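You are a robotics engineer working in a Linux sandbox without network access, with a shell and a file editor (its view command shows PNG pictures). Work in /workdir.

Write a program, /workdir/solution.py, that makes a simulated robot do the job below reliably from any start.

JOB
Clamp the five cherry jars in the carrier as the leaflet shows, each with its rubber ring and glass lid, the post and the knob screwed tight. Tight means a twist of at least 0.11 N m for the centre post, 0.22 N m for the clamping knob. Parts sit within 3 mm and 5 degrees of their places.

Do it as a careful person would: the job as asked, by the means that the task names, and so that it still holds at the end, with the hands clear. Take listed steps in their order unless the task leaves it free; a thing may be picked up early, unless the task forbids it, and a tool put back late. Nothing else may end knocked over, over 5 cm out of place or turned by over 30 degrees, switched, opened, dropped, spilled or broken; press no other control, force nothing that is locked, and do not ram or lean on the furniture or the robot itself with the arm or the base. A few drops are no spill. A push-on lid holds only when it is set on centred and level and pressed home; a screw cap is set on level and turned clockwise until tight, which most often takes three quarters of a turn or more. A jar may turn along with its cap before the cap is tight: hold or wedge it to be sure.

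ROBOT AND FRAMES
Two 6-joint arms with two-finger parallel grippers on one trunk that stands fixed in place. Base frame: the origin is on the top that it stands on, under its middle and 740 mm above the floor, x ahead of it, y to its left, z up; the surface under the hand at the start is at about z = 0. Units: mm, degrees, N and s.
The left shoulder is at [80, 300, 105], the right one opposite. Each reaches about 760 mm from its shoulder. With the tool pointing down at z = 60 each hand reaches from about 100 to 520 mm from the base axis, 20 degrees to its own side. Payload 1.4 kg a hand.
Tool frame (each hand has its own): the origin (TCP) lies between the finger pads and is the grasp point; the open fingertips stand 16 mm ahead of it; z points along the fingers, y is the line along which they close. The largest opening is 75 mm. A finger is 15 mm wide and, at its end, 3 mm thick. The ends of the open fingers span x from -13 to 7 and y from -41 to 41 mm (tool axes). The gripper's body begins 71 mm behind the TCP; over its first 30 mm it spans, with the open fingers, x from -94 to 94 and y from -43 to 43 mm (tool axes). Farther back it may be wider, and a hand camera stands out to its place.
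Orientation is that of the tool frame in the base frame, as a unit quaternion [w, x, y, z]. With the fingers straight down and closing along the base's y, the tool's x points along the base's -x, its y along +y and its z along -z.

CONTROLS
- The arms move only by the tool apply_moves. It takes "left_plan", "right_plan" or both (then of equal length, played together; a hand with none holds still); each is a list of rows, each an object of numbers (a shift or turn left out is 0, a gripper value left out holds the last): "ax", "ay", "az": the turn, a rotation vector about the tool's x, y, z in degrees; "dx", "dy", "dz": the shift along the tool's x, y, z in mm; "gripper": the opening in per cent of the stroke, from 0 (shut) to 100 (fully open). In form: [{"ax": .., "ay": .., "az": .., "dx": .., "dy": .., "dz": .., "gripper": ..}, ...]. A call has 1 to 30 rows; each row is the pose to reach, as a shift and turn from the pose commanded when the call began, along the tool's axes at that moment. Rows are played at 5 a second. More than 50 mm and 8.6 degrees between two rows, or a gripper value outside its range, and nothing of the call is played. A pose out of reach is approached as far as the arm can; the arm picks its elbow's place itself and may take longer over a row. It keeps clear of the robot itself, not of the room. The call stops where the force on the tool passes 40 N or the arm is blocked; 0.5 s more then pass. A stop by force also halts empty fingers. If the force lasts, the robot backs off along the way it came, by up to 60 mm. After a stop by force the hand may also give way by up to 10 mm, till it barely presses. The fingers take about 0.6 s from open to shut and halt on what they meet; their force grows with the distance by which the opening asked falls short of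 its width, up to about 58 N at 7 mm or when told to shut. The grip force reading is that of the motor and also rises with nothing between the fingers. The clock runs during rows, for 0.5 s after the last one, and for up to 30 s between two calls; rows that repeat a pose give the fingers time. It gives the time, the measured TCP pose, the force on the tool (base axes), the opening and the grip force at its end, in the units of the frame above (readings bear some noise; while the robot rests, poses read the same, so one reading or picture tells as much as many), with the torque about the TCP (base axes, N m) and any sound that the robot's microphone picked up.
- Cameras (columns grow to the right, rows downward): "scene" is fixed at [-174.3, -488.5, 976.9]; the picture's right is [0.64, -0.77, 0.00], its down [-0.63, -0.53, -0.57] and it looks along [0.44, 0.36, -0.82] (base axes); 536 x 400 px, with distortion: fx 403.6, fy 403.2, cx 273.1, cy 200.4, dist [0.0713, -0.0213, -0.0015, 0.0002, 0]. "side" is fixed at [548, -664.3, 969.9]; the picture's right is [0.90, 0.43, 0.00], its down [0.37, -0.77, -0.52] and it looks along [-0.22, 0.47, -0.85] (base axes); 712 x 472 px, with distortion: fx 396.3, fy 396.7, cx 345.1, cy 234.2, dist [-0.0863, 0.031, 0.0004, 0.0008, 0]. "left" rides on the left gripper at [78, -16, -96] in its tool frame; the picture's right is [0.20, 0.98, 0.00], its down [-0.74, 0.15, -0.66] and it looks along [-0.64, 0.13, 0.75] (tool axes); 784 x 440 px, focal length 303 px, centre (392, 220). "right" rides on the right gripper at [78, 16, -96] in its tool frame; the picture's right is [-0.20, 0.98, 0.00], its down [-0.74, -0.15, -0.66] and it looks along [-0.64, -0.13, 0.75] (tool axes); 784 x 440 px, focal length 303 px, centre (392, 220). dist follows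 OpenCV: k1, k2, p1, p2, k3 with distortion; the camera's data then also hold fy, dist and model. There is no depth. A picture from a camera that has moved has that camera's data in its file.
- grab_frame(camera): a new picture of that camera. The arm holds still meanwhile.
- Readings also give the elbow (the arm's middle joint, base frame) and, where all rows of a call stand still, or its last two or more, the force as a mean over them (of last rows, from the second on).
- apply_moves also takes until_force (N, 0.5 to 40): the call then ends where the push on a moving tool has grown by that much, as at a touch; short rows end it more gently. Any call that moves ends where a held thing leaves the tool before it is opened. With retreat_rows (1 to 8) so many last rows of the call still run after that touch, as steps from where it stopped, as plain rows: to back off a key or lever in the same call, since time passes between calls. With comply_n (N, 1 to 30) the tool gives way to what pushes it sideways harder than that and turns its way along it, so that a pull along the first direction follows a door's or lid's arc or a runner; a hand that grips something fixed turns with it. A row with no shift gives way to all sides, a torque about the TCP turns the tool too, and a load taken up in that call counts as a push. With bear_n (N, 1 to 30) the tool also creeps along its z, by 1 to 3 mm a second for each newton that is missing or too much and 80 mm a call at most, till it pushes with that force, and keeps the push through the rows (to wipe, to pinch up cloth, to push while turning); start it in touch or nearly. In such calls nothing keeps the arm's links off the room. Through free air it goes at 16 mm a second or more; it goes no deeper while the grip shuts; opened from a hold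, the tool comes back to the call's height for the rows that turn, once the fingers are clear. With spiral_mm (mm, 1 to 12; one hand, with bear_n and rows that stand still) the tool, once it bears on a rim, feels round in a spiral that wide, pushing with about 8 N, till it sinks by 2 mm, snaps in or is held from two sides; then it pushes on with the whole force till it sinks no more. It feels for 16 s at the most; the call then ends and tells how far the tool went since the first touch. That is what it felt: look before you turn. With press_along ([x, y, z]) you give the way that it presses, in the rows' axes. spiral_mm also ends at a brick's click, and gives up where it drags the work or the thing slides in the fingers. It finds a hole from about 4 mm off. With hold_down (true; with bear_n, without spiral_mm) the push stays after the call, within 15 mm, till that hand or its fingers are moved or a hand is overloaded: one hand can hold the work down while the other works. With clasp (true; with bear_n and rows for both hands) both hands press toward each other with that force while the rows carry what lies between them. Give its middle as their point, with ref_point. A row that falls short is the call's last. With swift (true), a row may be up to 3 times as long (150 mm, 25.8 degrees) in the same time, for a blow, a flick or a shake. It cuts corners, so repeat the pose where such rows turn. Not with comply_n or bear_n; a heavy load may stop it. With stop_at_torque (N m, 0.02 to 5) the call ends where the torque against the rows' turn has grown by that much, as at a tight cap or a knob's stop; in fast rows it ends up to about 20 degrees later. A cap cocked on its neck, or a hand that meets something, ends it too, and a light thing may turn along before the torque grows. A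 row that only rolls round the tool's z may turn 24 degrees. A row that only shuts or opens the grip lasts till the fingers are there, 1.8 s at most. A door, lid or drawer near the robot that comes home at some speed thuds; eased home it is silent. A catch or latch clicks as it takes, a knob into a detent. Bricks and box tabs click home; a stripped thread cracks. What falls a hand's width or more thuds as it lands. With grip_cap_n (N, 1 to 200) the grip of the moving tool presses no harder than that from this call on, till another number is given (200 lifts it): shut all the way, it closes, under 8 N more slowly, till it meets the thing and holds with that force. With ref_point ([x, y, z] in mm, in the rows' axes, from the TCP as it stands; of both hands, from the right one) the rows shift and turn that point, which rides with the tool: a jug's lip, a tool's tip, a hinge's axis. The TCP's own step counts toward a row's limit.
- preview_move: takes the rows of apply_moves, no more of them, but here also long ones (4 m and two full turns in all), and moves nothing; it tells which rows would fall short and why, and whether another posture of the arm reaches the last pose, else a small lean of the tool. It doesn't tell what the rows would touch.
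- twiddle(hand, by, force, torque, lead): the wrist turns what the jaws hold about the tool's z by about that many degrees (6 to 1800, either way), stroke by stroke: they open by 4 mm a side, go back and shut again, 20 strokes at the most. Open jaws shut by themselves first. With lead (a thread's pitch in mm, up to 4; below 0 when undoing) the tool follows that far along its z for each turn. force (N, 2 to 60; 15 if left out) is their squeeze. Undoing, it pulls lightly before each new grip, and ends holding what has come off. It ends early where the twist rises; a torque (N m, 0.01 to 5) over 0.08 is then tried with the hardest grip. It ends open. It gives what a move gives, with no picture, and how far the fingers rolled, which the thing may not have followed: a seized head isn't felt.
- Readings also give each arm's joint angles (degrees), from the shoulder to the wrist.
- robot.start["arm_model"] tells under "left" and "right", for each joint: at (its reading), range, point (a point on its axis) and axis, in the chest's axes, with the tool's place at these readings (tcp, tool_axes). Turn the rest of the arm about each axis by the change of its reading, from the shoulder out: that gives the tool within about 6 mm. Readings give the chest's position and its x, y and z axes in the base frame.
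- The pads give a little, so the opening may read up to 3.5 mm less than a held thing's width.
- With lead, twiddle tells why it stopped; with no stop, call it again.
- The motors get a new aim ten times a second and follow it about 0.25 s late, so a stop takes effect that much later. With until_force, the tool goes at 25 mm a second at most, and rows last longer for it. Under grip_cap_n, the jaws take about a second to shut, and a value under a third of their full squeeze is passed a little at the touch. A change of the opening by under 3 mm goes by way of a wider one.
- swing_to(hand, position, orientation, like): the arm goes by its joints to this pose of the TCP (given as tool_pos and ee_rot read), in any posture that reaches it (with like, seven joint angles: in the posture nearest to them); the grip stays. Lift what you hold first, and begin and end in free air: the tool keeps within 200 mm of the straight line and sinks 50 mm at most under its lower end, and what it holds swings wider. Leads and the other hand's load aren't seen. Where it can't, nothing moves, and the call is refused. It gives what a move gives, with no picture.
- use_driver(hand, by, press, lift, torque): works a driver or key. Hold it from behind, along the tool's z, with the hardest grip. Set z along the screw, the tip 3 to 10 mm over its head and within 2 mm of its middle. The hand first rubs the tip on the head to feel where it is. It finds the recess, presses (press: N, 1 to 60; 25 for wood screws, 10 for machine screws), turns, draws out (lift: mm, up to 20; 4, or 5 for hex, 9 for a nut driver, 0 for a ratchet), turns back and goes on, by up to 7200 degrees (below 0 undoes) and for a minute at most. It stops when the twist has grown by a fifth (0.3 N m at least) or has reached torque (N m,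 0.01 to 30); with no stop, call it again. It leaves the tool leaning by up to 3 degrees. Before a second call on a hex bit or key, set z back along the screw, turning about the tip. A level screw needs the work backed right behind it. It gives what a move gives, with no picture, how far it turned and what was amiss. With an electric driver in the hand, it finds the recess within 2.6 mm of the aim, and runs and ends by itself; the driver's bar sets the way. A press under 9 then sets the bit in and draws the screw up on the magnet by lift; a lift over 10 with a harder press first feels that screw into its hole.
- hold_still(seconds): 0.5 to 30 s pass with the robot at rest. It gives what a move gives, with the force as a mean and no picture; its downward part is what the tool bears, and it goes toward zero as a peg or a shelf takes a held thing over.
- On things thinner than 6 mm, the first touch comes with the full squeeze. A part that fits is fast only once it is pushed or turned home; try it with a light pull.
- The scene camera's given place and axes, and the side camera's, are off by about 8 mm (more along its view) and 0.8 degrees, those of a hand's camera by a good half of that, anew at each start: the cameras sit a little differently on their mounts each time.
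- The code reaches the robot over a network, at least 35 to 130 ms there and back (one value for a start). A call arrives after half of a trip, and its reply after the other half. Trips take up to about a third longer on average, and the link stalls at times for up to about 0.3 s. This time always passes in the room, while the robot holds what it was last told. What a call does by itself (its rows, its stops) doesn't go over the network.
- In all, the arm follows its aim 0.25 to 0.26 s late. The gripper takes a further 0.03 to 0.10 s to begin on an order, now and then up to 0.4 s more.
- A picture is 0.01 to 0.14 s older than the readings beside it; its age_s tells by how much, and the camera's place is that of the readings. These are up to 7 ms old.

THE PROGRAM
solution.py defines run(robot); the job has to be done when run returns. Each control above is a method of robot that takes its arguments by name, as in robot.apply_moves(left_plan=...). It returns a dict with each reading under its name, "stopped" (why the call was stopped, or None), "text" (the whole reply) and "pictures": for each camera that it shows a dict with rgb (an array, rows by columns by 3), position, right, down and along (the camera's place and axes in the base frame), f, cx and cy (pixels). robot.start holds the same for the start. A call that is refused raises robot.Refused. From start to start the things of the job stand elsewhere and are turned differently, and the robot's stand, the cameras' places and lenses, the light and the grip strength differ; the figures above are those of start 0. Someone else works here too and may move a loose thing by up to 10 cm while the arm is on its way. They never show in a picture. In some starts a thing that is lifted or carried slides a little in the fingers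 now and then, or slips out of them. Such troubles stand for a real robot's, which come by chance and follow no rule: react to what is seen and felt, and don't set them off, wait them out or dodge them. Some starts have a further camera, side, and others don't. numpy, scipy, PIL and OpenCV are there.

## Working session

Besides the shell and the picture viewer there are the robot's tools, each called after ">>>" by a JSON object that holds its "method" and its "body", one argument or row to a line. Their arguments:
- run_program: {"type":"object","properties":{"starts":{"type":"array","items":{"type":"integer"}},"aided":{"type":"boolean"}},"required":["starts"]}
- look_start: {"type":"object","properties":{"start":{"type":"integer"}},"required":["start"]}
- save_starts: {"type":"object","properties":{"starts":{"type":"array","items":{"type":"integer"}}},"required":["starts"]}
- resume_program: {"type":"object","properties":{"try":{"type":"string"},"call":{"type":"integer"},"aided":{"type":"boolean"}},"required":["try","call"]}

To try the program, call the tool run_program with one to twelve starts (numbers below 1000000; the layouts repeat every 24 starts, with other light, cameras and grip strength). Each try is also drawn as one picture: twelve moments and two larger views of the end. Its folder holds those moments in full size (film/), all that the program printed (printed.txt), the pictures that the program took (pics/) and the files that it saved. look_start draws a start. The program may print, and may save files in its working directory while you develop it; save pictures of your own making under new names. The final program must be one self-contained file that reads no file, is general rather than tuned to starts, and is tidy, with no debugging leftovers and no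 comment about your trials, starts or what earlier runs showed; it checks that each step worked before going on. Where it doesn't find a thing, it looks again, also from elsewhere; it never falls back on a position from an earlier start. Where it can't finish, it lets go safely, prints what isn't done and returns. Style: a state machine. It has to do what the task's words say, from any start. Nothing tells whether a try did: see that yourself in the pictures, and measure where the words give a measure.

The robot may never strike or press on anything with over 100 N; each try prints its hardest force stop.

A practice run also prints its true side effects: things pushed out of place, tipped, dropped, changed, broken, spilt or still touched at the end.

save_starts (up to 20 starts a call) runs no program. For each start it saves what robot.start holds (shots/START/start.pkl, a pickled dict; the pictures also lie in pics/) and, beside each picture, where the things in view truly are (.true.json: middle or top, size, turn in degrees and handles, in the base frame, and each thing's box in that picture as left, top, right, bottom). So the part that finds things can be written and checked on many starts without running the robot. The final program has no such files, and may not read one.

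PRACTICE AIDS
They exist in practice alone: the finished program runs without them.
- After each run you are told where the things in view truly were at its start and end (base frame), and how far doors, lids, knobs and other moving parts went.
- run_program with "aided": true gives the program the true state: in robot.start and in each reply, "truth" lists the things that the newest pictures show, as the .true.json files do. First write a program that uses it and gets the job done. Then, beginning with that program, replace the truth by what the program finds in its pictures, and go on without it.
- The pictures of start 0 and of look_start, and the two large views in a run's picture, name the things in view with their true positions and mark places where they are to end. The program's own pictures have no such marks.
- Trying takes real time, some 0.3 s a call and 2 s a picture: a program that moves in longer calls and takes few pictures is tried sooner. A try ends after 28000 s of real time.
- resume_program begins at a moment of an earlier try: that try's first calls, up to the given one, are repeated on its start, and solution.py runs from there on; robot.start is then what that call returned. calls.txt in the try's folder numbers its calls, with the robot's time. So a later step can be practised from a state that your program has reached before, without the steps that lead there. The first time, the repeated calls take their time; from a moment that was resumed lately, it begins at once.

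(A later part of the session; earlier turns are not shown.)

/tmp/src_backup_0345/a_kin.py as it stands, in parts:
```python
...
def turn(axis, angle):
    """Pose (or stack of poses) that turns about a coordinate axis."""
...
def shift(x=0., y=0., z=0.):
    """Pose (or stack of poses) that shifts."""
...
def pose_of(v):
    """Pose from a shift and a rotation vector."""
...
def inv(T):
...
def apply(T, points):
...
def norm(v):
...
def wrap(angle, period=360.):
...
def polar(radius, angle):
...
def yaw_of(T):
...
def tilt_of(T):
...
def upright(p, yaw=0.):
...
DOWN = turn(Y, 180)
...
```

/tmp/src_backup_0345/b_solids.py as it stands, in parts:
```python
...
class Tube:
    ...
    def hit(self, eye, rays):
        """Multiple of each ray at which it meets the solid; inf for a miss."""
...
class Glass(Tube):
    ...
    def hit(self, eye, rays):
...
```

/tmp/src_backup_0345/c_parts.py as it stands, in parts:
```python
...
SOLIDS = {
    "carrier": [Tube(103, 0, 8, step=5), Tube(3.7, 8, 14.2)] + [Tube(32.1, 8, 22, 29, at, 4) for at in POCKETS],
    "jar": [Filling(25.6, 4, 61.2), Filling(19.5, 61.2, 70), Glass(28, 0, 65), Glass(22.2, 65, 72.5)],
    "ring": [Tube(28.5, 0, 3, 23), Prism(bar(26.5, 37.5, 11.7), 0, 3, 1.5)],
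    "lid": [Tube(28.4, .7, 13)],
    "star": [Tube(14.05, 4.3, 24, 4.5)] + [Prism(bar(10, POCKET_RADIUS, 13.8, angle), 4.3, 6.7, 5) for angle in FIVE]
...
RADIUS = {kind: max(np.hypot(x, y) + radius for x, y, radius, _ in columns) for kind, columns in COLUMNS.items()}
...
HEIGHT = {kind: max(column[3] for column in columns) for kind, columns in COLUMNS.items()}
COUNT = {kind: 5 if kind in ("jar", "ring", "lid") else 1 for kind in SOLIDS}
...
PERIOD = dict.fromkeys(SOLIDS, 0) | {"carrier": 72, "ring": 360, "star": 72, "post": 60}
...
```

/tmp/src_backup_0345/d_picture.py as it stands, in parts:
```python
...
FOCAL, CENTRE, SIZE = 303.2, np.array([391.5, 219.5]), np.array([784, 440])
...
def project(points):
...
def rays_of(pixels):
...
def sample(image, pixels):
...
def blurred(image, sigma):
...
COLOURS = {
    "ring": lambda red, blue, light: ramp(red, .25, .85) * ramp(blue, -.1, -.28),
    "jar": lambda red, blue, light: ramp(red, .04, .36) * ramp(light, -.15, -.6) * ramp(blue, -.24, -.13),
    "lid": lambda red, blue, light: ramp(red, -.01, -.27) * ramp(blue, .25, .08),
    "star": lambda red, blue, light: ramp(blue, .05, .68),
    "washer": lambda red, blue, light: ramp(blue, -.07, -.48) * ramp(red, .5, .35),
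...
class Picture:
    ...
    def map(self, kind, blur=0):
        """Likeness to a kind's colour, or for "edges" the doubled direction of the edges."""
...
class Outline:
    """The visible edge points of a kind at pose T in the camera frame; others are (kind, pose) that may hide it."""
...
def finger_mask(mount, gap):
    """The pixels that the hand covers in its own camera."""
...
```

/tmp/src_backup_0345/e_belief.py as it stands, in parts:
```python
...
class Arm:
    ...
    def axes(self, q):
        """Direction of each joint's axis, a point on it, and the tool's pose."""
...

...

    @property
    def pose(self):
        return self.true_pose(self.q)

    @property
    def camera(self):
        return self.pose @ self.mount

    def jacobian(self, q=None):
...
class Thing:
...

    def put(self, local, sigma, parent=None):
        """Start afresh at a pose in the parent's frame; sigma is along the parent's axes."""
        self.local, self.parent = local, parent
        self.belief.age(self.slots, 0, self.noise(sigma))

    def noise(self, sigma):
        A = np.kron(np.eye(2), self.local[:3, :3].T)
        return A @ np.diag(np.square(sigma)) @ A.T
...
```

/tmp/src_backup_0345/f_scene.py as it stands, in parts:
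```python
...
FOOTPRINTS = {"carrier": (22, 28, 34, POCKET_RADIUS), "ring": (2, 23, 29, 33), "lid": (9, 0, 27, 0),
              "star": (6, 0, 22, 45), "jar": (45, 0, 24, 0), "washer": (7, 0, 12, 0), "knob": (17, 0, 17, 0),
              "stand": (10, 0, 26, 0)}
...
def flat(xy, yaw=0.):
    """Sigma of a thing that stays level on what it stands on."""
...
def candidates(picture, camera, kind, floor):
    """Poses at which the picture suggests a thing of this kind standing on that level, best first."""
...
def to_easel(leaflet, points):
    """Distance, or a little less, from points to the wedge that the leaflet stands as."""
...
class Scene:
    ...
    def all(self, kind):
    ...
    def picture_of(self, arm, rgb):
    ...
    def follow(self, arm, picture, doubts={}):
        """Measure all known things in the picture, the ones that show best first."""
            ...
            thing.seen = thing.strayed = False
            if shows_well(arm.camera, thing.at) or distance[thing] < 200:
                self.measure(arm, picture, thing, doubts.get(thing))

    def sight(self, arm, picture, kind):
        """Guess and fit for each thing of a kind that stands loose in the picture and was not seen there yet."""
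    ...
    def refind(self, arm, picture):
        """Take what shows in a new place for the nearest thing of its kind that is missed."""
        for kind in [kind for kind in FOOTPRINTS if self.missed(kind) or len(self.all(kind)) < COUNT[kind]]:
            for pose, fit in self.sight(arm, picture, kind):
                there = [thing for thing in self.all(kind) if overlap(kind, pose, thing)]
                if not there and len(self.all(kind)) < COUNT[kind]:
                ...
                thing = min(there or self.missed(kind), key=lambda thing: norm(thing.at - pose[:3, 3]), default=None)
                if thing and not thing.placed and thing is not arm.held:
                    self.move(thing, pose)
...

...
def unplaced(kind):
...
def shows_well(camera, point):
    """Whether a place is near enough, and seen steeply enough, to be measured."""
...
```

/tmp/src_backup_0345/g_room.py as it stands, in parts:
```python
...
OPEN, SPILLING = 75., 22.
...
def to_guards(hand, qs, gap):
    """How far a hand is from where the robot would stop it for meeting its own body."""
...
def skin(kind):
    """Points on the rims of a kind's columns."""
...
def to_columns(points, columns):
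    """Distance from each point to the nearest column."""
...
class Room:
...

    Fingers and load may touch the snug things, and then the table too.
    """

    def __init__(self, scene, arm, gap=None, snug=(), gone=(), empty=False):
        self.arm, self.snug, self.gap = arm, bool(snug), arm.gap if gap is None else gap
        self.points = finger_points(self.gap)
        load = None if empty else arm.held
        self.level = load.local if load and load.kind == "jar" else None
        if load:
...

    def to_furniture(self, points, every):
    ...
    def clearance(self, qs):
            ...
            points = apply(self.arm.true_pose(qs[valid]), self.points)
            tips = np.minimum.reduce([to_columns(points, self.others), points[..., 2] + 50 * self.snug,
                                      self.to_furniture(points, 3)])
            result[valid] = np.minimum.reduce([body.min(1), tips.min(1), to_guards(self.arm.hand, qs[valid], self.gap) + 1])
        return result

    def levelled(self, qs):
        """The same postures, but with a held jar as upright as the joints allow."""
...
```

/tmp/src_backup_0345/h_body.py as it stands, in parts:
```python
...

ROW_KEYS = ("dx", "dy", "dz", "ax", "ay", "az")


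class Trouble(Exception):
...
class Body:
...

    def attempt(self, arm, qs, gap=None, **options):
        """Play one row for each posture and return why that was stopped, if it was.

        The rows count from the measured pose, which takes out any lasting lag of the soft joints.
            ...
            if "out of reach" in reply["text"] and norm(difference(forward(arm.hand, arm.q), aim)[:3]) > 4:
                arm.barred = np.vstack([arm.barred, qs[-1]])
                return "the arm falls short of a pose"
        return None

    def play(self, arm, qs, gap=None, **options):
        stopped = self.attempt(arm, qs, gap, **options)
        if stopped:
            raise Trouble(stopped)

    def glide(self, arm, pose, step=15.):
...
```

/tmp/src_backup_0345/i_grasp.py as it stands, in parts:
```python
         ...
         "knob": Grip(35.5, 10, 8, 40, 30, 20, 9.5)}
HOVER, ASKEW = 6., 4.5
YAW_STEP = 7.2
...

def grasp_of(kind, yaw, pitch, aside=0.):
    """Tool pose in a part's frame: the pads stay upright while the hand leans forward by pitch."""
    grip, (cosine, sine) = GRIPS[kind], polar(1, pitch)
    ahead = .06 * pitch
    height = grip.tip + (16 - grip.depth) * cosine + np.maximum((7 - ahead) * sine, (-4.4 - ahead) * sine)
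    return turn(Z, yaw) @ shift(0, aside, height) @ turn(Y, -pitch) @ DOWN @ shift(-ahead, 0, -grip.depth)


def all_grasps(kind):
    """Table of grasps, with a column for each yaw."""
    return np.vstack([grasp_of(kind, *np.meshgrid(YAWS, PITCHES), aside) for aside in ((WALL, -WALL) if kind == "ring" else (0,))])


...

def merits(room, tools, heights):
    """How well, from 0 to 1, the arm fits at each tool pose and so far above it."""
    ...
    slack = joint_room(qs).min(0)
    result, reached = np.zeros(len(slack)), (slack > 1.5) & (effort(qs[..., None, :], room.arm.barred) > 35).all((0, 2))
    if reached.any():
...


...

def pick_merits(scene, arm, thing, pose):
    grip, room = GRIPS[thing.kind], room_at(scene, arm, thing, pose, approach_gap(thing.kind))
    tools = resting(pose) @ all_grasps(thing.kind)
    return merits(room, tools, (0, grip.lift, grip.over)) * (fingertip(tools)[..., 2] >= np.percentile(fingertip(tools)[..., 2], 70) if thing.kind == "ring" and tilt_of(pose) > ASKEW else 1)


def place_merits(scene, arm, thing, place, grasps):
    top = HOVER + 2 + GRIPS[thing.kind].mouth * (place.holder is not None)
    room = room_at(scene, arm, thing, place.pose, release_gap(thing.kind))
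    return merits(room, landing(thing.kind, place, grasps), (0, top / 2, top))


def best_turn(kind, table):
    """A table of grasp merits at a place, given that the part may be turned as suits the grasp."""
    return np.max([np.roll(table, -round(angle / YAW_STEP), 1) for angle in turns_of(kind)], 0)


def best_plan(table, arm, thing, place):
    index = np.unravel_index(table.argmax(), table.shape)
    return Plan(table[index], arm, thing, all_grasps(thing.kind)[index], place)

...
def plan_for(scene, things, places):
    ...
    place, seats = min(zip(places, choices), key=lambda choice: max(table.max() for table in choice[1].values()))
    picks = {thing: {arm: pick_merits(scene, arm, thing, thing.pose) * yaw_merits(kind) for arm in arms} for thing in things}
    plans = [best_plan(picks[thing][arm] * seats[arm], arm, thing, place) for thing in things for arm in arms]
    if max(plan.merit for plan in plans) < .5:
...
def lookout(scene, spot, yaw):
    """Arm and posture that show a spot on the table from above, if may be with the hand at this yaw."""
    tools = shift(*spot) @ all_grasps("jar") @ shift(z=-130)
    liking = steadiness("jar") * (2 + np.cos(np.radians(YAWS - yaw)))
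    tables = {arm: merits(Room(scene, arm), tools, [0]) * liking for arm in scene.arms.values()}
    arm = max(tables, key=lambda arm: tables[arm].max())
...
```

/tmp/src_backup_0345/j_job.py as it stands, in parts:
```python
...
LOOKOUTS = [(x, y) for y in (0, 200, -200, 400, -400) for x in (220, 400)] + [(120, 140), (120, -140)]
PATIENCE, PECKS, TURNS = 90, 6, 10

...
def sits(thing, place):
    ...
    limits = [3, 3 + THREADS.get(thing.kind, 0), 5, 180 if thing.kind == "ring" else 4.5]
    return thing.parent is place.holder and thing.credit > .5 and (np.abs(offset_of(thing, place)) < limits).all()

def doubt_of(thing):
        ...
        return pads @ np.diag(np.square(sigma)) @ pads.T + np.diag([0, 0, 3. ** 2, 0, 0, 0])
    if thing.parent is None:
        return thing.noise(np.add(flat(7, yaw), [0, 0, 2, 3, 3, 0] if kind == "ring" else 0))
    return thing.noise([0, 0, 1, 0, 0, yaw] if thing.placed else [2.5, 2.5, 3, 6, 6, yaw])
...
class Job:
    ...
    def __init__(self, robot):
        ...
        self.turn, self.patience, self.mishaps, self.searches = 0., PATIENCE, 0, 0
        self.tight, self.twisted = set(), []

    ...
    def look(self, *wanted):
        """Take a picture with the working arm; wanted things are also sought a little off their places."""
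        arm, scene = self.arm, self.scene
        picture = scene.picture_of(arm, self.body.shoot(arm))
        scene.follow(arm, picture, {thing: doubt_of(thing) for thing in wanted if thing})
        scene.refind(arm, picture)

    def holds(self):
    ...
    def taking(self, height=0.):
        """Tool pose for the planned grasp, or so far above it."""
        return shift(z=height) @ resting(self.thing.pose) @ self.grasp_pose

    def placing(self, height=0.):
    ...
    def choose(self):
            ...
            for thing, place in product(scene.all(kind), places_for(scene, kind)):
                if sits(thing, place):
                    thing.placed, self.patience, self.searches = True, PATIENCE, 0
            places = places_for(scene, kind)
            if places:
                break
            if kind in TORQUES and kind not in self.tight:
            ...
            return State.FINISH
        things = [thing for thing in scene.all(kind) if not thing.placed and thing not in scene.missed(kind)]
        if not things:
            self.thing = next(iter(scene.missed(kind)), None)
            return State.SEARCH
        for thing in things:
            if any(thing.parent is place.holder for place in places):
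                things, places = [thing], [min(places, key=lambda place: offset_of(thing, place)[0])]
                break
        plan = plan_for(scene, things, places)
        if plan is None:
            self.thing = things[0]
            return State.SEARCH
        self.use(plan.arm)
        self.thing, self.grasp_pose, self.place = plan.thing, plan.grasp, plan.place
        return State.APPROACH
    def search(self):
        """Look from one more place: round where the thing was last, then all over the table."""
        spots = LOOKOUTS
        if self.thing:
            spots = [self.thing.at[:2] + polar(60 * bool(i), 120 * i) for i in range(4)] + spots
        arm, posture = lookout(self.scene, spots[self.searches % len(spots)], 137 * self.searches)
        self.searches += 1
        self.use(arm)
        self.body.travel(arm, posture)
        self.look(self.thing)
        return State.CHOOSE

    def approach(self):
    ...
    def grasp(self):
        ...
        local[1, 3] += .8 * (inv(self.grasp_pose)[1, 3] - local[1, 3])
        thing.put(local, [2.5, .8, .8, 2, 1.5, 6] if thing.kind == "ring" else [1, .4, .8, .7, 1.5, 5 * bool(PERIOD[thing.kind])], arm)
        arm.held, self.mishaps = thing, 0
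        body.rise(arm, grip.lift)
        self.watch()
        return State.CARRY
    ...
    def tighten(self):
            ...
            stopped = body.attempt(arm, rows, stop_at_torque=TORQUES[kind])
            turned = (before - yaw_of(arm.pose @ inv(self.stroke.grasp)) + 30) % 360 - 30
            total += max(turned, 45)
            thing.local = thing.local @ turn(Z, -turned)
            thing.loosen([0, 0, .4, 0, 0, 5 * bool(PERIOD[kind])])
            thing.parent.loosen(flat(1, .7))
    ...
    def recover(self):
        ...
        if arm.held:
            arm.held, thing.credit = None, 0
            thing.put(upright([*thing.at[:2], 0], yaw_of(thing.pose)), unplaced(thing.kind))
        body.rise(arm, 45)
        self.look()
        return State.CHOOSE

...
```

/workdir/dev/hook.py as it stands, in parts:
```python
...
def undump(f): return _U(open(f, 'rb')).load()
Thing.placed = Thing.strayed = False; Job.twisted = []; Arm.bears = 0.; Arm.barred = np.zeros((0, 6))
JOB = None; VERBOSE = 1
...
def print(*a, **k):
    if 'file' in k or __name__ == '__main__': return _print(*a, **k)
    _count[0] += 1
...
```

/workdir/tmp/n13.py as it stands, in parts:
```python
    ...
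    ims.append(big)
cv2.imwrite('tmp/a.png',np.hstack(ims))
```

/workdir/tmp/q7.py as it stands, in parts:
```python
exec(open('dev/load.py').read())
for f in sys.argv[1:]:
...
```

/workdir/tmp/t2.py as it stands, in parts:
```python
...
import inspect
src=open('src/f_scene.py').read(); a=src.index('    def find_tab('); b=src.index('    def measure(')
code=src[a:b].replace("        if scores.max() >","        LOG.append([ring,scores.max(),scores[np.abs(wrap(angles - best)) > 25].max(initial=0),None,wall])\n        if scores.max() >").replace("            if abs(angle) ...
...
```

```bash
cd /workdir; cat > /tmp/edit1.py <<'EOF'
import re
def sub(path, old, new, count=1):
    s = open(path).read()
    assert s.count(old) >= 1, (path, old)
    assert count != 1 or s.count(old) == 1, (path, old, s.count(old))
    open(path, 'w').write(s.replace(old, new))

# ---- belief
sub('src/e_belief.py', '''        """Start afresh at a pose in the parent's frame; sigma is along the parent's axes."""
        self.local, self.parent = local, parent
''', '''        """Start afresh at a pose in the parent's frame; sigma is along the parent's axes.

        A fallen thing is one that may lie anyhow and on anything.
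        """
        self.local, self.parent, self.fallen = local, parent, fallen
''')
sub('src/e_belief.py', 'def put(self, local, sigma, parent=None):', 'def put(self, local, sigma, parent=None, fallen=False):')
sub('src/e_belief.py', '''    @property
    def at(self):
        return self.pose[:3, 3]
''', '''    @property
    def at(self):
        return self.pose[:3, 3]

    @property
    def lost(self):
        return self.fallen and self.credit < .5
''')

# ---- scene
sub('src/f_scene.py', "            if shows_well(arm.camera, thing.at) or distance[thing] < 200:", "            if (shows_well(arm.camera, thing.at) or distance[thing] < 200) and not thing.lost:")
sub('src/f_scene.py', '''        """Take what shows in a new place for the nearest thing of its kind that is missed."""
        for kind in [kind for kind in FOOTPRINTS if self.missed(kind) or len(self.all(kind)) < COUNT[kind]]:
            for pose, fit in self.sight(arm, picture, kind):
''', '''        """Take what stands in a new place for the nearest thing of its kind that is missed."""
        for kind in FOOTPRINTS:
            known = self.all(kind)
            if len(known) >= COUNT[kind] and not self.missed(kind) or any(thing.lost for thing in known):
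                continue
            for pose, fit in self.sight(arm, picture, kind):
''')
sub('src/f_scene.py', "                if thing and not thing.placed and thing is not arm.held:", "                if thing and not (thing.placed or thing.fallen or thing is arm.held):")

# ---- room
sub('src/g_room.py', '''    Fingers and load may touch the snug things, and then the table too.
    """

    def __init__(self, scene, arm, gap=None, snug=(), gone=(), empty=False):
        self.arm, self.snug, self.gap = arm, bool(snug), arm.gap if gap is None else gap
''', '''    Fingers and load may touch the snug things, and then the table too; all else they may graze by so many mm.
    """

    def __init__(self, scene, arm, gap=None, snug=(), gone=(), empty=False, graze=0.):
        self.arm, self.snug, self.graze, self.gap = arm, bool(snug), graze, arm.gap if gap is None else gap
''')
sub('src/g_room.py', '''load.local if load and load.kind == "jar" else None''', '''load.local if load and load.kind == "jar" and tilt_of(load.pose) < 45 else None''')
sub('src/g_room.py', '''            tips = np.minimum.reduce([to_columns(points, self.others), points[..., 2] + 50 * self.snug,
                                      self.to_furniture(points, 3)])
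            result[valid] = np.minimum.reduce([body.min(1), tips.min(1), to_guards(self.arm.hand, qs[valid], self.gap) + 1])
''', '''            tips = np.minimum.reduce([to_columns(points, self.others), points[..., 2] + 50 * self.snug,
                                      self.to_furniture(points, 3)]) + self.graze
            barred = np.maximum(effort(qs[valid, None], self.arm.barred).min(1, initial=200) - 30, 0)
            guards = to_guards(self.arm.hand, qs[valid], self.gap) + 1
            result[valid] = np.minimum.reduce([body.min(1), tips.min(1), guards, barred])
''')

# ---- body
sub('src/h_body.py', '''    def attempt(self, arm, qs, gap=None, **options):
        """Play one row for each posture and return why that was stopped, if it was.
''', '''    def attempt(self, arm, qs, gap=None, **options):
        """Play one row for each posture and return why that was stopped, if it was.
''')
sub('src/h_body.py', '''                arm.barred = np.vstack([arm.barred, qs[-1]])
                return "the arm falls short of a pose"
        return None

    def play(self, arm, qs, gap=None, **options):
        stopped = self.attempt(arm, qs, gap, **options)
        if stopped:
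            raise Trouble(stopped)
''', '''                return SHORT
        return None

    def play(self, arm, qs, gap=None):
        """Play rows that should go through; where the arm cannot follow, remember the place and come back."""
        way = np.vstack([arm.q, qs])
        stopped = self.attempt(arm, qs, gap)
        if stopped == SHORT:
            arm.barred = np.vstack([arm.barred, arm.q])
            behind = way[:max(effort(way, arm.q).argmin(), 1)]
            self.attempt(arm, paced(arm.hand, np.vstack([arm.q, behind[::-1]]), 20))
        if stopped:
            raise Trouble(stopped)
''')
sub('src/h_body.py', '''ROW_KEYS = ("dx", "dy", "dz", "ax", "ay", "az")
''', '''ROW_KEYS = ("dx", "dy", "dz", "ax", "ay", "az")
SHORT = "the arm falls short of a pose"
''')

# ---- grasps
sub('src/i_grasp.py', '''def grasp_of(kind, yaw, pitch, aside=0.):
    """Tool pose in a part's frame: the pads stay upright while the hand leans forward by pitch."""
    grip, (cosine, sine) = GRIPS[kind], polar(1, pitch)
    ahead = .06 * pitch
    height = grip.tip + (16 - grip.depth) * cosine + np.maximum((7 - ahead) * sine, (-4.4 - ahead) * sine)
    return turn(Z, yaw) @ shift(0, aside, height) @ turn(Y, -pitch) @ DOWN @ shift(-ahead, 0, -grip.depth)


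def all_grasps(kind):
    """Table of grasps, with a column for each yaw."""
    return np.vstack([grasp_of(kind, *np.meshgrid(YAWS, PITCHES), aside) for aside in ((WALL, -WALL) if kind == "ring" else (0,))])
''', '''def grasp_of(kind, yaw, pitch, aside=0., shallow=False):
    """Tool pose in a part's frame: the pads stay upright while the hand leans forward by pitch."""
    grip, (cosine, sine) = GRIPS[kind], polar(1, pitch)
    ahead, depth = .06 * pitch, max(grip.depth, 11 * shallow)
    height = grip.tip + (16 - depth) * cosine + np.maximum((7 - ahead) * sine, (-4.4 - ahead) * sine)
    return turn(Z, yaw) @ shift(0, aside, height) @ turn(Y, -pitch) @ DOWN @ shift(-ahead, 0, -depth)


def all_grasps(kind, shallow=False):
    """Table of grasps, with a column for each yaw; shallow ones suit a part that lies on its side."""
    asides = (WALL, -WALL) if kind == "ring" else (0,)
    return np.vstack([grasp_of(kind, *np.meshgrid(YAWS, PITCHES), aside, shallow) for aside in asides])
''')
sub('src/i_grasp.py', "(slack > 1.5) & (effort(qs[..., None, :], room.arm.barred) > 35).all((0, 2))", "slack > 1.5")
s = open('src/i_grasp.py').read()
a = s.index('def pick_merits'); b = s.index('def place_merits')
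s = s[:a] + '''def pick_merits(scene, arm, thing, pose):
    """Merits of the grasps for a thing at a pose; a ring that sits askew is taken by its high side."""
    grip, room = GRIPS[thing.kind], room_at(scene, arm, thing, pose, approach_gap(thing.kind))
    tools = resting(pose) @ all_grasps(thing.kind)
    table, heights = merits(room, tools, (0, grip.lift, grip.over)), fingertip(tools)[..., 2]
    if thing.kind == "ring" and tilt_of(pose) > ASKEW:
        table *= heights >= np.percentile(heights, 70)
    return table


def rescue_merits(scene, arm, thing):
    """Merits of the grasps for a fallen thing, to which the hand comes along its fingers."""
    grip, room = GRIPS[thing.kind], Room(scene, arm, approach_gap(thing.kind), gone=[thing], empty=True, graze=4.5)
    tools = resting(thing.pose) @ all_grasps(thing.kind, toppled(thing))
    return np.minimum.reduce([merits(room, tools, (0, grip.lift, 2 * grip.lift))]
                             + [merits(room, tools @ shift(z=-grip.over * part), [0]) for part in (.5, 1)])


''' + s[b:]
s = s.replace('''def merits(room, tools, heights):''', '''def toppled(thing):
    return tilt_of(thing.pose) > 45


def merits(room, tools, heights):''')
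s = s.replace("all_grasps(thing.kind)[index], place)", "all_grasps(thing.kind, toppled(thing))[index], place)")
s = s.replace('''    picks = {thing: {arm: pick_merits(scene, arm, thing, thing.pose) * yaw_merits(kind) for arm in arms} for thing in things}
''', '''    picks = {thing: {arm: rescue_merits(scene, arm, thing) * np.maximum(yaw_merits(kind), .1) if thing.fallen
                     else pick_merits(scene, arm, thing, thing.pose) * yaw_merits(kind) for arm in arms}
             for thing in things}
''')
s = s.replace('''    tools = shift(*spot) @ all_grasps("jar") @ shift(z=-130)''', '''    tools = shift(*spot) @ all_grasps("jar") @ shift(20, 0, -130)''')
s = s.replace("merits(Room(scene, arm), tools, [0])", "merits(Room(scene, arm, OPEN), tools, [0])")
open('src/i_grasp.py', 'w').write(s)

# ---- job
J = 'src/j_job.py'
sub(J, '''    return thing.parent is place.holder and thing.credit > .5 and (np.abs(offset_of(thing, place)) < limits).all()''',
'''    borne_out = (thing.fallen or thing.parent is place.holder) and thing.credit > .5
    return borne_out and (np.abs(offset_of(thing, place)) < limits).all()''')
sub(J, '''    if thing.parent is None:
        return thing.noise(np.add''', '''    if thing.fallen:
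        return thing.noise([4, 4, 3, 7, 7, 7])
    if thing.parent is None:
        return thing.noise(np.add''')
sub(J, "        self.tight, self.twisted = set(), []", "        self.tight, self.twisted, self.shots = set(), [], []")
sub(J, '''        arm, scene = self.arm, self.scene
        picture = scene.picture_of(arm, self.body.shoot(arm))
        scene.follow(arm, picture, {thing: doubt_of(thing) for thing in wanted if thing})
        scene.refind(arm, picture)
''', '''        arm, scene, rgb = self.arm, self.scene, self.body.shoot(self.arm)
        picture = scene.picture_of(arm, rgb)
        scene.follow(arm, picture, {thing: doubt_of(thing) for thing in wanted if thing})
        scene.refind(arm, picture)
        return Shot(arm, arm.gap, arm.camera, rgb)
''')
sub(J, '''        """Tool pose for the planned grasp, or so far above it."""
        return shift(z=height) @ resting(self.thing.pose) @ self.grasp_pose
''', '''        """Tool pose for the planned grasp, or so far before it."""
        tool = resting(self.thing.pose) @ self.grasp_pose
        return tool @ shift(z=-height) if self.thing.fallen else shift(z=height) @ tool
''')
sub(J, '''                if sits(thing, place):
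                    thing.placed, self.patience, self.searches = True, PATIENCE, 0
''', '''                if sits(thing, place):
                    if thing.fallen:
                        thing.put(inv(place.holder.pose) @ thing.pose, [1, 1, 1, 1, 1, 3], place.holder)
                    thing.placed, self.patience, self.searches = True, PATIENCE, 0
''')
sub(J, '''        things = [thing for thing in scene.all(kind) if not thing.placed and thing not in scene.missed(kind)]
        if not things:
            self.thing = next(iter(scene.missed(kind)), None)
            return State.SEARCH
        for thing in things:
            if any(thing.parent is place.holder for place in places):
                things, places = [thing], [min(places, key=lambda place: offset_of(thing, place)[0])]
                break
        plan = plan_for(scene, things, places)
        if plan is None:
            self.thing = things[0]
            return State.SEARCH
        self.use(plan.arm)
''', '''        return self.choose_part(kind, places)

    def choose_part(self, kind, places):
        """A part that has gone missing, has fallen or sits badly comes before the others."""
        scene, missed = self.scene, self.scene.missed(kind)
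        things = [thing for thing in scene.all(kind) if not thing.placed and thing not in missed]
        if not things or missed and self.searches < 8:
            self.thing = next(iter(missed), None)
            return State.SEARCH
        for thing in things:
            if any(thing.parent is place.holder for place in places):
                things, places = [thing], [min(places, key=lambda place: offset_of(thing, place)[0])]
                break
        fallen = [thing for thing in things if thing.fallen]
        plan = fallen and plan_for(scene, fallen, places) or plan_for(scene, things, places)
        if plan is None:
            self.thing = things[0]
            return State.SEARCH
        self.use(plan.arm)
        self.shots = []
''')
sub(J, '''        spots = LOOKOUTS
        if self.thing:
            spots = [self.thing.at[:2] + polar(60 * bool(i), 120 * i) for i in range(4)] + spots
        arm, posture = lookout(self.scene, spots[self.searches % len(spots)], 137 * self.searches)
        self.searches += 1
        self.use(arm)
        self.body.travel(arm, posture)
        self.look(self.thing)
        return State.CHOOSE
''', '''        scene, thing, spots = self.scene, self.thing, LOOKOUTS
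        if thing:
            spots = [thing.at[:2] + polar(radius, 137 * i) for i, radius in enumerate(AROUND)] + spots
        arm, posture = lookout(scene, spots[self.searches % len(spots)], 137 * self.searches)
        self.searches += 1
        self.use(arm)
        self.body.travel(arm, posture, gap=OPEN)
        self.shots = self.shots[-4:] + [self.look(thing)]
        if thing and thing.kind in STEPS and thing.credit < .5 and len(self.shots) > 2 and locate(scene, thing, self.shots):
            self.look(thing)
        return State.CHOOSE
''')
sub(J, "PATIENCE, PECKS, TURNS = 90, 6, 10", "AROUND = (0, 35, 35, 70, 70, 70, 120, 120, 120)\nPATIENCE, PECKS, TURNS = 90, 6, 10")
sub(J, '''        thing.put(local, [2.5, .8, .8, 2, 1.5, 6] if thing.kind == "ring" else [1, .4, .8, .7, 1.5, 5 * bool(PERIOD[thing.kind])], arm)
        arm.held, self.mishaps = thing, 0
        body.rise(arm, grip.lift)
''', '''        sigma = [2.5, .8, .8, 2, 1.5, 6] if thing.kind == "ring" else [1, .4, .8, .7, 1.5, 5 * bool(PERIOD[thing.kind])]
        sigma, lift = (np.maximum(sigma, [2, 0, 2, 3, 4, 3]), 2 * grip.lift) if thing.fallen else (sigma, grip.lift)
        thing.put(local, sigma, arm)
        arm.held, self.mishaps = thing, 0
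        body.rise(arm, lift)
''')
sub(J, '''            turned = (before - yaw_of(arm.pose @ inv(self.stroke.grasp)) + 30) % 360 - 30
            total += max(turned, 45)
            thing.local = thing.local @ turn(Z, -turned)
''', '''            after = yaw_of(arm.pose @ inv(self.stroke.grasp))
            turned = (before - after + 30) % 360 - 30
            total += max(turned, 45)
            thing.local = thing.local @ turn(Z, wrap(after - 30 - yaw_of(thing.pose), 60))
''')
sub(J, '''            arm.held, thing.credit = None, 0
            thing.put(upright([*thing.at[:2], 0], yaw_of(thing.pose)), unplaced(thing.kind))
        body.rise(arm, 45)
        self.look()
''', '''            arm.held, thing.credit, self.searches = None, 0, 0
            thing.put(upright([*thing.at[:2], 0], yaw_of(thing.pose)), unplaced(thing.kind), fallen=True)
        body.rise(arm, 45)
        self.shots = [self.look()]
''')
EOF
python /tmp/edit1.py && cat > src/f_tfallen.py <<'EOF'


# ---------------------------------------------------------------- finding a thing that has fallen

REVERSIBLE = ("ring", "lid", "washer")
ASKEW = 4.5


class Shot(NamedTuple):
    arm: Arm
    gap: float
    camera: np.ndarray
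    rgb: np.ndarray


class View(NamedTuple):
    """A picture, its camera's pose, and its maps (edges and colour) of what no known thing accounts for."""
    picture: Picture
    camera: np.ndarray
    maps: np.ndarray


def view_for(scene, thing, shot):
    picture = scene.picture_of(shot.arm, shot.rgb)
    picture.hidden = finger_mask(shot.arm.mount, shot.gap)
    known = picture.hidden.astype(np.uint8)
    lookalikes = [apply(other.pose, skin(other.kind) * 1.1) for other in scene.all(thing.kind)
                  if other is not thing and other.credit > .5]
    if thing.kind == "post":
        lookalikes += [np.array([[x + 22 * i, y + 22 * j, top] for i, j in product((-1, 1), repeat=2)])
                       for x, y, _, top in scene.rack]
    for points in lookalikes:
        points = apply(inv(shot.camera), points)
        if points[:, 2].min() > 20:
            cv2.fillConvexPoly(known, cv2.convexHull(project(points).astype(np.int32)), 1)
    edges = picture.map("edges") * (1 - known[..., None])
    if thing.kind not in COLOURS:
        return View(picture, shot.camera, np.dstack([edges, 0 * known]))
    colour = picture.map(thing.kind) * (1 - known)
    return View(picture, shot.camera, np.dstack([edges * cv2.dilate(colour, np.ones((7, 7)))[..., None], colour]))


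def probes(kind):
    """A sample of a kind's edge points, and their tangents."""
    edges = [solid.edges(np.array([1e3, 0, 0])) for solid in SOLIDS[kind]]
    points, tangents = (np.vstack(part) for part in zip(*edges))
    chosen = np.linspace(0, len(points) - 1, 48).astype(int)
    return points[chosen], tangents[chosen]


def guesses(thing, view, rng, count=8000):
    """Poses near where the thing was lost that have one of their edge points on a telling pixel."""
    kind, points = thing.kind, probes(thing.kind)[0]
    telling = (view.maps[..., 2] if kind in COLOURS else norm(view.maps)).ravel() ** 3 + 1e-9
    rows, columns = np.unravel_index(rng.choice(telling.size, 8 * count, p=telling / telling.sum()), SIZE[::-1])
    rays, eye = rays_of(np.c_[columns, rows]) @ view.camera[:3, :3].T, view.camera[:3, 3]
    heights = rng.uniform(0, 1, len(rays)) ** 1.5 * 130
    spots = eye + rays * ((eye[2] - heights) / np.maximum(-rays[:, 2], .01))[:, None]
    spots = spots[norm((spots - thing.at)[:, :2]) < 220][:3 * count]
    tilts = rng.uniform(*((72, 108) if kind == "post" else (0, 180)), len(spots)) * (rng.random(len(spots)) > .2)
    yaws, rolls = rng.uniform(0, 360, (2, len(spots)))
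    poses = (shift(*spots.T) @ turn(Z, yaws) @ turn(Y, tilts) @ turn(Z, rolls)
             @ shift(*-points[rng.integers(len(points), size=len(spots))].T))
    lowest = apply(poses, points)[..., 2].min(1)
    return poses[(lowest > -5) & (lowest < (30 if kind == "post" else 130))][:count]


def rating(kind, poses, views, blur):
    """How well edges and colour bear out each pose; nothing can lie under the table's top."""
    points, tangents = probes(kind)
    total = np.minimum(apply(poses, points)[..., 2].min(1) + 3, 0)
    for view in views:
        T = (inv(view.camera) @ poses).astype(np.float32)
        pixels = project(apply(T, points))
        x, y = np.moveaxis(project(apply(T, points + tangents)) - pixels, -1, 0)
        straight, skew, colour = np.moveaxis(sample(blurred(view.maps, blur), pixels), -1, 0)
        total += ((straight * (y * y - x * x) - 2 * skew * x * y) / (x * x + y * y + 1e-6) + colour / 2).mean(1)
    return total


def likely_poses(thing, views):
    """The few best poses, bred from many guesses in ever finer steps."""
    rng, kind = np.random.default_rng(0), thing.kind
    poses = np.vstack([guesses(thing, view, rng) for view in views])
    if len(poses) < 6:
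        return []
    ratings = np.hstack([rating(kind, part, views, 4) for part in np.array_split(poses, 6)])
    middle, scale = shift(z=HEIGHT[kind] / 2), np.repeat([1, 75 / max(RADIUS[kind], HEIGHT[kind] / 2)], 3)
    for keep, size in ((500, 6), (300, 5), (150, 4), (80, 3), (40, 2.2), (20, 1.6), (10, 1.2)):
        steps = rng.normal(size=(24, 6)) * rng.uniform(.2, 1, (24, 1)) * size * scale
        steps = middle @ np.array([np.eye(4), *map(pose_of, steps)]) @ inv(middle)
        broods = poses[np.argsort(-ratings)[:keep], None] @ steps
        table = rating(kind, broods.reshape(-1, 4, 4), views, size / 1.5).reshape(broods.shape[:2])
        poses, ratings = broods[np.arange(len(broods)), table.argmax(1)], table.max(1)
    return list(poses)


def polished(scene, thing, pose, views):
    """Score and pose after fitting a guess to all views together; two at least must bear it out."""
    sigma = np.array([2.5, 2.5, 2.5, 4, 4, 4])
    for _ in range(2):
        fits = [scene.fit(view.camera, view.picture, thing.kind, pose, np.diag(sigma ** 2), thing) for view in views]
        fits = [fit for fit in fits if fit.in_view and fit.good]
        if len(fits) < 2:
            return 0, pose
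        information = sum((fit.information for fit in fits), np.diag(1 / sigma ** 2))
        pose = pose @ pose_of(np.linalg.solve(information, sum(fit.pull for fit in fits)))
    return sum(fit.score * np.sqrt(fit.outline.share) for fit in fits), pose


def locate(scene, thing, shots):
    """Find a thing that may lie anyhow from several shots, and tell whether that worked."""
    kind, views = thing.kind, [view_for(scene, thing, shot) for shot in shots]
    poses = likely_poses(thing, views)
    if kind in FOOTPRINTS:
        poses += [pose for view in views[-2:] for pose in candidates(view.picture, view.camera, kind, 0)]
    rivals = [other.at for other in scene.all(kind) if other is not thing and other.credit > .5]
    poses = [pose for pose in poses if to_easel(scene.leaflet, pose[None, :3, 3])[0] > 5
             and all(norm(at - pose[:3, 3]) > 25 for at in rivals)]
    score, pose = max((polished(scene, thing, pose, views) for pose in poses), key=lambda hit: hit[0], default=(0, None))
    if not score:
        return False
    if kind in REVERSIBLE and tilt_of(pose) > 90:
        pose = pose @ shift(z=HEIGHT[kind]) @ turn(X, 180)
    if tilt_of(pose) > ASKEW or pose[2, 3] > 4:
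        thing.put(pose, [2.5, 2.5, 2.5, 4, 4, 4], fallen=True)
    else:
        thing.put(upright([*pose[:2, 3], 0], yaw_of(pose)), flat(3, 5 * bool(PERIOD[kind])))
    thing.credit = 2
    return True
EOF
sed -i 's/^HOVER, ASKEW = 6., 4.5/HOVER = 6./' src/i_grasp.py
sed -i 's/^Thing.placed = Thing.strayed = False; Job.twisted = \[\];/Thing.placed = Thing.strayed = Thing.fallen = False; Job.twisted = []; Job.shots = [];/; s/'"'State','Stroke')"'/'"'State','Stroke','Shot')"'/' dev/hook.py
cat > tmp/r1.py <<'EOF'
exec(open('dev/load.py').read())
def shots_of(run,ns,kind,near=None):
    shots=[]
    for n in ns:
        sc,h,s,tag=undump(f'runs/{run}/look{n:04d}.pkl')[:4]; s=unpack(s); arm=sc.arms[h]
        sc.follow(arm,sc.picture_of(arm,s)); shots.append((h,arm.gap,arm.camera,s))
        if len(shots)==1:
            first=min((t for t in sc.all(kind) if not t.placed),key=(lambda t:t.credit) if near is None else (lambda t: norm(t.at[:2]-near))); at=first.pose; idx=sc.things.index(first)
    thing=sc.things[idx]; thing.put(upright([*at[:2,3],0]),flat(5),fallen=True); thing.credit=0
    return sc,thing,[Shot(sc.arms[h],*r) for h,*r in shots],at
def test(run,ns,kind,out,near=None):
    sc,thing,shots,at=shots_of(run,ns,kind,near); t0=time.time()
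    views=[view_for(sc,thing,s) for s in shots]; P=np.array(likely_poses(thing,views)); t1=time.time()
    for p,r in zip(P,rating(kind,P,views,1)): 
        if len(sys.argv)>2: print('  ',fmt(apply(p,np.array([[0,0,HEIGHT[kind]/2]])),0),fmt(p[:3,2],2),round(r,2))
    ok=locate(sc,thing,shots); pose=thing.pose; print(run,ns,kind,'from',fmt(at[:3,3],0),'->',None if not ok else (fmt(pose[:3,3]),fmt(pose[:3,2],2),round(tilt_of(pose)),thing.fallen),f'{t1-t0:.1f}s {time.time()-t1:.1f}s',flush=True)
    show=pose if ok else P[0]
    for v,s in zip(views,shots):
        o=Outline(v.picture,kind,inv(v.camera)@show)
        if len(o.points)>3: out.append(crop(s[3],[o],run[-2:]+('' if ok else ' NONE'),260))
    return sc,thing
if __name__=='__main__':
    out=[]
    for run,ns,kind,*near in eval(sys.argv[1]):
        sc,thing=test(run,ns,kind,out,*near)
        if thing.credit>.5:
            for a in sc.arms.values(): a.held=None
            t0=time.time(); pl=plan_for(sc,[thing],places_for(sc,kind))
            if pl is None: print('   no plan')
            else:
                tool=resting(thing.pose)@pl.grasp
                print('   plan',round(pl.merit,3),pl.arm.hand,'pitch',round(tilt_of(pl.grasp@DOWN)),'tool z',fmt(tool[:3,2],2),'y',fmt(tool[:3,1],2),'SPOT' if pl.place.holder is None else 'direct',f'{time.time()-t0:.1f}s')
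    sheet(out,6,'tmp/a.png')
EOF
timeout 500 python tmp/r1.py "[('025_start48',[67,69,71,73],'post'),('025_start53',[695,697,699,702],'star'),('025_start68',[510,536,538,541],'ring')]" v
```

```text
   [363 26 11] [0.73 -0.69 0.05] 1.05
   [363 27 15] [0.73 -0.67 0.11] 1.05
   [370 24 11] [0.81 -0.58 0.03] 1.04
   [361 32 11] [0.83 -0.56 0.04] 1.03
   [370 25 7] [0.82 -0.57 -0.00] 1.03
   [460 130 14] [0.20 0.96 -0.21] 1.03
   [349 30 23] [0.92 -0.28 -0.28] 1.01
   [364 19 19] [0.75 -0.66 0.06] 1.01
   [457 173 21] [0.28 0.94 -0.19] 1.01
   [369 25 11] [0.82 -0.57 0.03] 1.02
025_start48 [67, 69, 71, 73] post from [305 -49 0] -> None 1.7s 2.5s
   [368 -186 22] [-0.00 -0.13 0.99] 1.51
   [368 -186 21] [-0.04 -0.10 0.99] 1.5
   [366 -186 23] [-0.03 -0.13 0.99] 1.48
   [367 -186 21] [-0.05 -0.09 0.99] 1.48
   [368 -186 20] [-0.05 -0.13 0.99] 1.5
   [368 -186 23] [-0.06 -0.21 0.98] 1.47
   [368 -186 21] [-0.05 -0.08 1.00] 1.48
   [367 -185 24] [-0.04 -0.11 0.99] 1.49
   [368 -187 23] [-0.02 -0.18 0.98] 1.46
   [368 -187 22] [0.02 -0.16 0.99] 1.44
025_start53 [695, 697, 699, 702] star from [331 -150 0] -> ('[367.1 -183.7 12.1]', '[-0.04 -0.18 0.98]', 10, True) 1.7s 5.1s
   plan 0.67 right pitch 16 tool z [-0.03 0.43 -0.90] y [-0.97 -0.24 -0.09] direct 1.0s
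   [352 132 65] [0.82 0.45 0.36] 2.63
   [352 133 64] [0.82 0.48 0.31] 2.6
   [352 137 57] [-0.82 -0.46 -0.34] 2.65
   [349 137 61] [-0.82 -0.49 -0.31] 2.64
   [353 133 60] [0.83 0.46 0.33] 2.58
   [350 138 60] [-0.82 -0.45 -0.36] 2.57
   [353 134 61] [0.83 0.44 0.35] 2.64
   [353 135 57] [0.84 0.42 0.34] 2.57
   [348 138 65] [0.82 0.47 0.31] 2.55
   [348 136 67] [-0.82 -0.45 -0.34] 2.52
025_start68 [510, 536, 538, 541] ring from [331 130 0] -> ('[344.9 135.8 61.1]', '[0.88 0.44 0.20]', 79, True) 1.7s 4.4s
   plan 0.034 left pitch 45 tool z [-0.31 -0.70 -0.64] y [-0.20 0.71 -0.68] SPOT 4.8s
```

```bash
cd /workdir; python dev/show.py 025_start48 67,69,71,73 1 >/dev/null; python - <<'EOF'
exec(open('dev/load.py').read())
sc,h,s,tag=undump('runs/025_start48/look0067.pkl')[:4]
print(sc.rack[[0,-1]], len(sc.rack)); print([(t.kind,fmt(t.at,0)) for t in sc.things])
EOF
```

```text
[[495.22  50.14  17.    16.  ]
 [521.05 418.81  17.    16.  ]] 37
[('carrier', '[304 -48 -0]'), ('knob', '[502 -216 0]'), ('ring', '[497 75 16]'), ('ring', '[502 155 16]'), ('ring', '[508 235 16]'), ('jar', '[696 244 -0]'), ('ring', '[519 394 16]'), ('jar', '[181 327 0]'), ('jar', '[197 428 0]'), ('ring', '[514 314 16]'), ('jar', '[368 283 -0]'), ('jar', '[249 200 0]'), ('lid', '[153 -227 -0]'), ('washer', '[353 -286 0]'), ('lid', '[278 -353 0]'), ('lid', '[166 -372 -0]'), ('lid', '[650 -425 -0]'), ('lid', '[187 -499 -0]'), ('star', '[471 -343 0]'), ('stand', '[417 -491 -0]'), ('post', '[305 -49 0]')]
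```

View /workdir/tmp/a.png

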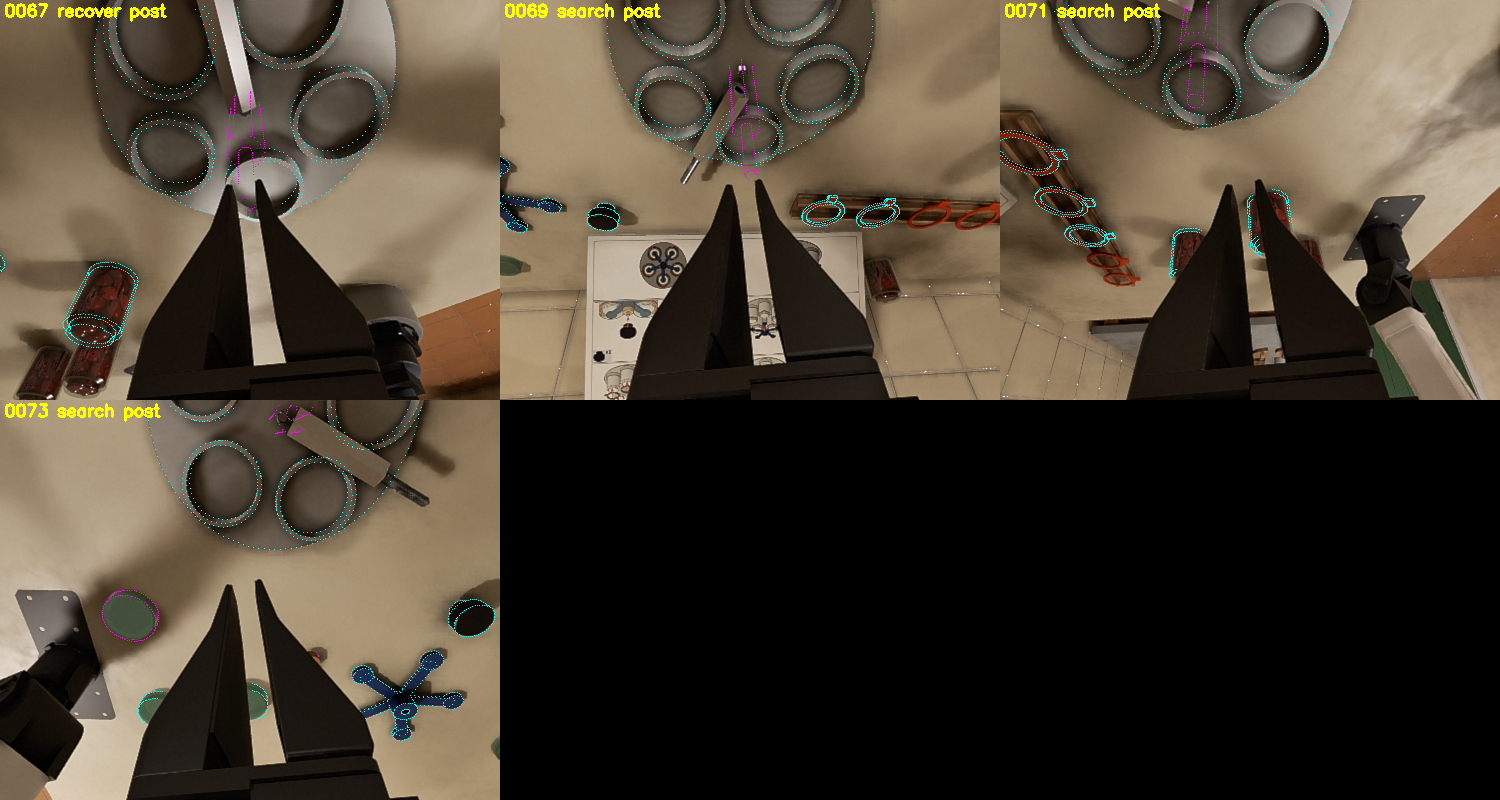

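```bash
cd /workdir; cat > /tmp/edit2.py <<'EOF'
exec(open('/tmp/edit1.py').read().split('# ---- belief')[0])
F='src/f_tfallen.py'
s=open(F).read()
a=s.index('def view_for'); b=s.index('def probes')
s=s[:a]+'''def view_for(scene, thing, shot):
    """Other things of the same colour are masked; for the colourless post, the rack and all known edges."""
    picture, view = scene.picture_of(shot.arm, shot.rgb), inv(shot.camera)
    picture.hidden = finger_mask(shot.arm.mount, shot.gap)
    known = picture.hidden.astype(np.uint8)
    others = [other for other in scene.things if other is not thing and other.credit > .5]
    lookalikes = [apply(other.pose, skin(other.kind) * 1.1) for other in others if other.kind == thing.kind]
    if thing.kind not in COLOURS:
        lookalikes += [np.c_[column[:2] + polar(30, np.arange(0, 360, 45)).T, np.full(8, 8)] for column in scene.rack]
        for other in others:
            for pixel in Outline(picture, other.kind, view @ other.pose).pixels:
                cv2.circle(known, tuple(map(round, pixel)), 3, 1, -1)
    for points in lookalikes:
        if apply(view, points)[:, 2].min() > 20:
            cv2.fillConvexPoly(known, cv2.convexHull(project(apply(view, points)).astype(np.int32)), 1)
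    edges = picture.map("edges") * (1 - known[..., None])
    if thing.kind not in COLOURS:
        return View(picture, shot.camera, np.dstack([edges, 0 * known]))
    colour = picture.map(thing.kind) * (1 - known)
    return View(picture, shot.camera, np.dstack([edges * cv2.dilate(colour, np.ones((7, 7)))[..., None], colour]))


'''+s[b:]
s=s.replace('''        broods = poses[np.argsort(-ratings)[:keep], None] @ steps
''','''        poses = poses[np.argsort(-ratings)]
        cells = np.round((poses @ middle)[:, :3, 3] / (20 if kind == "post" else 3))
        broods = poses[np.sort(np.unique(cells, axis=0, return_index=True)[1])[:keep], None] @ steps
''')
open(F,'w').write(s)
sub('src/i_grasp.py','shift(20, 0, -130)','shift(40, 0, -130)')
EOF
python /tmp/edit2.py; timeout 500 python tmp/r1.py "[('025_start48',[67,69,71,73],'post'),('025_start48',[69,71,73],'post'),('025_start48',[73,75,77,79],'post',(304,-48)),('025_start53',[695,697,699,702],'star'),('025_start68',[510,536,538,541],'ring')]" v
```

```text
   [169 -157 35] [0.81 0.47 0.35] 0.82
   [523 -174 34] [0.50 -0.79 -0.36] 0.83
   [447 141 17] [-0.20 -0.97 0.16] 0.83
   [154 -167 14] [-0.82 -0.55 -0.18] 0.81
   [536 -164 21] [0.22 -0.96 -0.15] 0.81
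   [526 -142 35] [0.69 0.52 -0.50] 0.81
   [448 154 21] [-0.30 -0.94 0.13] 0.77
   [180 -153 30] [0.80 0.49 0.36] 0.77
   [219 -211 25] [0.56 0.78 0.27] 0.77
   [539 -85 29] [-0.37 0.86 0.35] 0.77
025_start48 [67, 69, 71, 73] post from [305 -49 0] -> ('[513.0 -184.5 48.0]', '[0.62 0.61 -0.49]', 120, True) 1.9s 2.6s
   no plan
   [542 -128 26] [-0.35 0.88 0.32] 0.91
   [535 -120 32] [-0.33 0.90 0.31] 0.84
   [502 -161 47] [-0.70 -0.50 0.51] 0.79
   [524 81 37] [-0.43 -0.83 0.36] 0.79
   [445 147 25] [0.34 0.91 -0.24] 0.78
   [523 -135 28] [-0.69 -0.61 0.38] 0.74
   [533 -97 33] [-0.46 0.79 0.41] 0.74
   [497 -134 46] [-0.73 -0.48 0.49] 0.73
   [450 125 10] [-0.16 -0.99 0.03] 0.72
   [517 -189 43] [-0.59 0.68 0.43] 0.7
025_start48 [69, 71, 73] post from [305 -49 0] -> ('[565.6 -181.8 2.4]', '[-0.23 0.95 0.20]', 78, True) 1.3s 2.0s
   no planTraceback (most recent call last):
  File "/workdir/tmp/r1.py", line 25, in <module>
    sc,thing=test(run,ns,kind,out,*near)
             ~~~~^^^^^^^^^^^^^^^^^^^^^^^
  File "/workdir/tmp/r1.py", line 12, in test
    sc,thing,shots,at=shots_of(run,ns,kind,near); t0=time.time()
                      ~~~~~~~~^^^^^^^^^^^^^^^^^^
  File "/workdir/tmp/r1.py", line 5, in shots_of
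    sc,h,s,tag=undump(f'runs/{run}/look{n:04d}.pkl')[:4]; s=unpack(s); arm=sc.arms[h]
               ~~~~~~^^^^^^^^^^^^^^^^^^^^^^^^^^^^^^^
  File "dev/hook.py", line 14, in undump
    def undump(f): return _U(open(f, 'rb')).load()
                             ~~~~^^^^^^^^^
FileNotFoundError: [Errno 2] No such file or directory: 'runs/025_start48/look0079.pkl'
```

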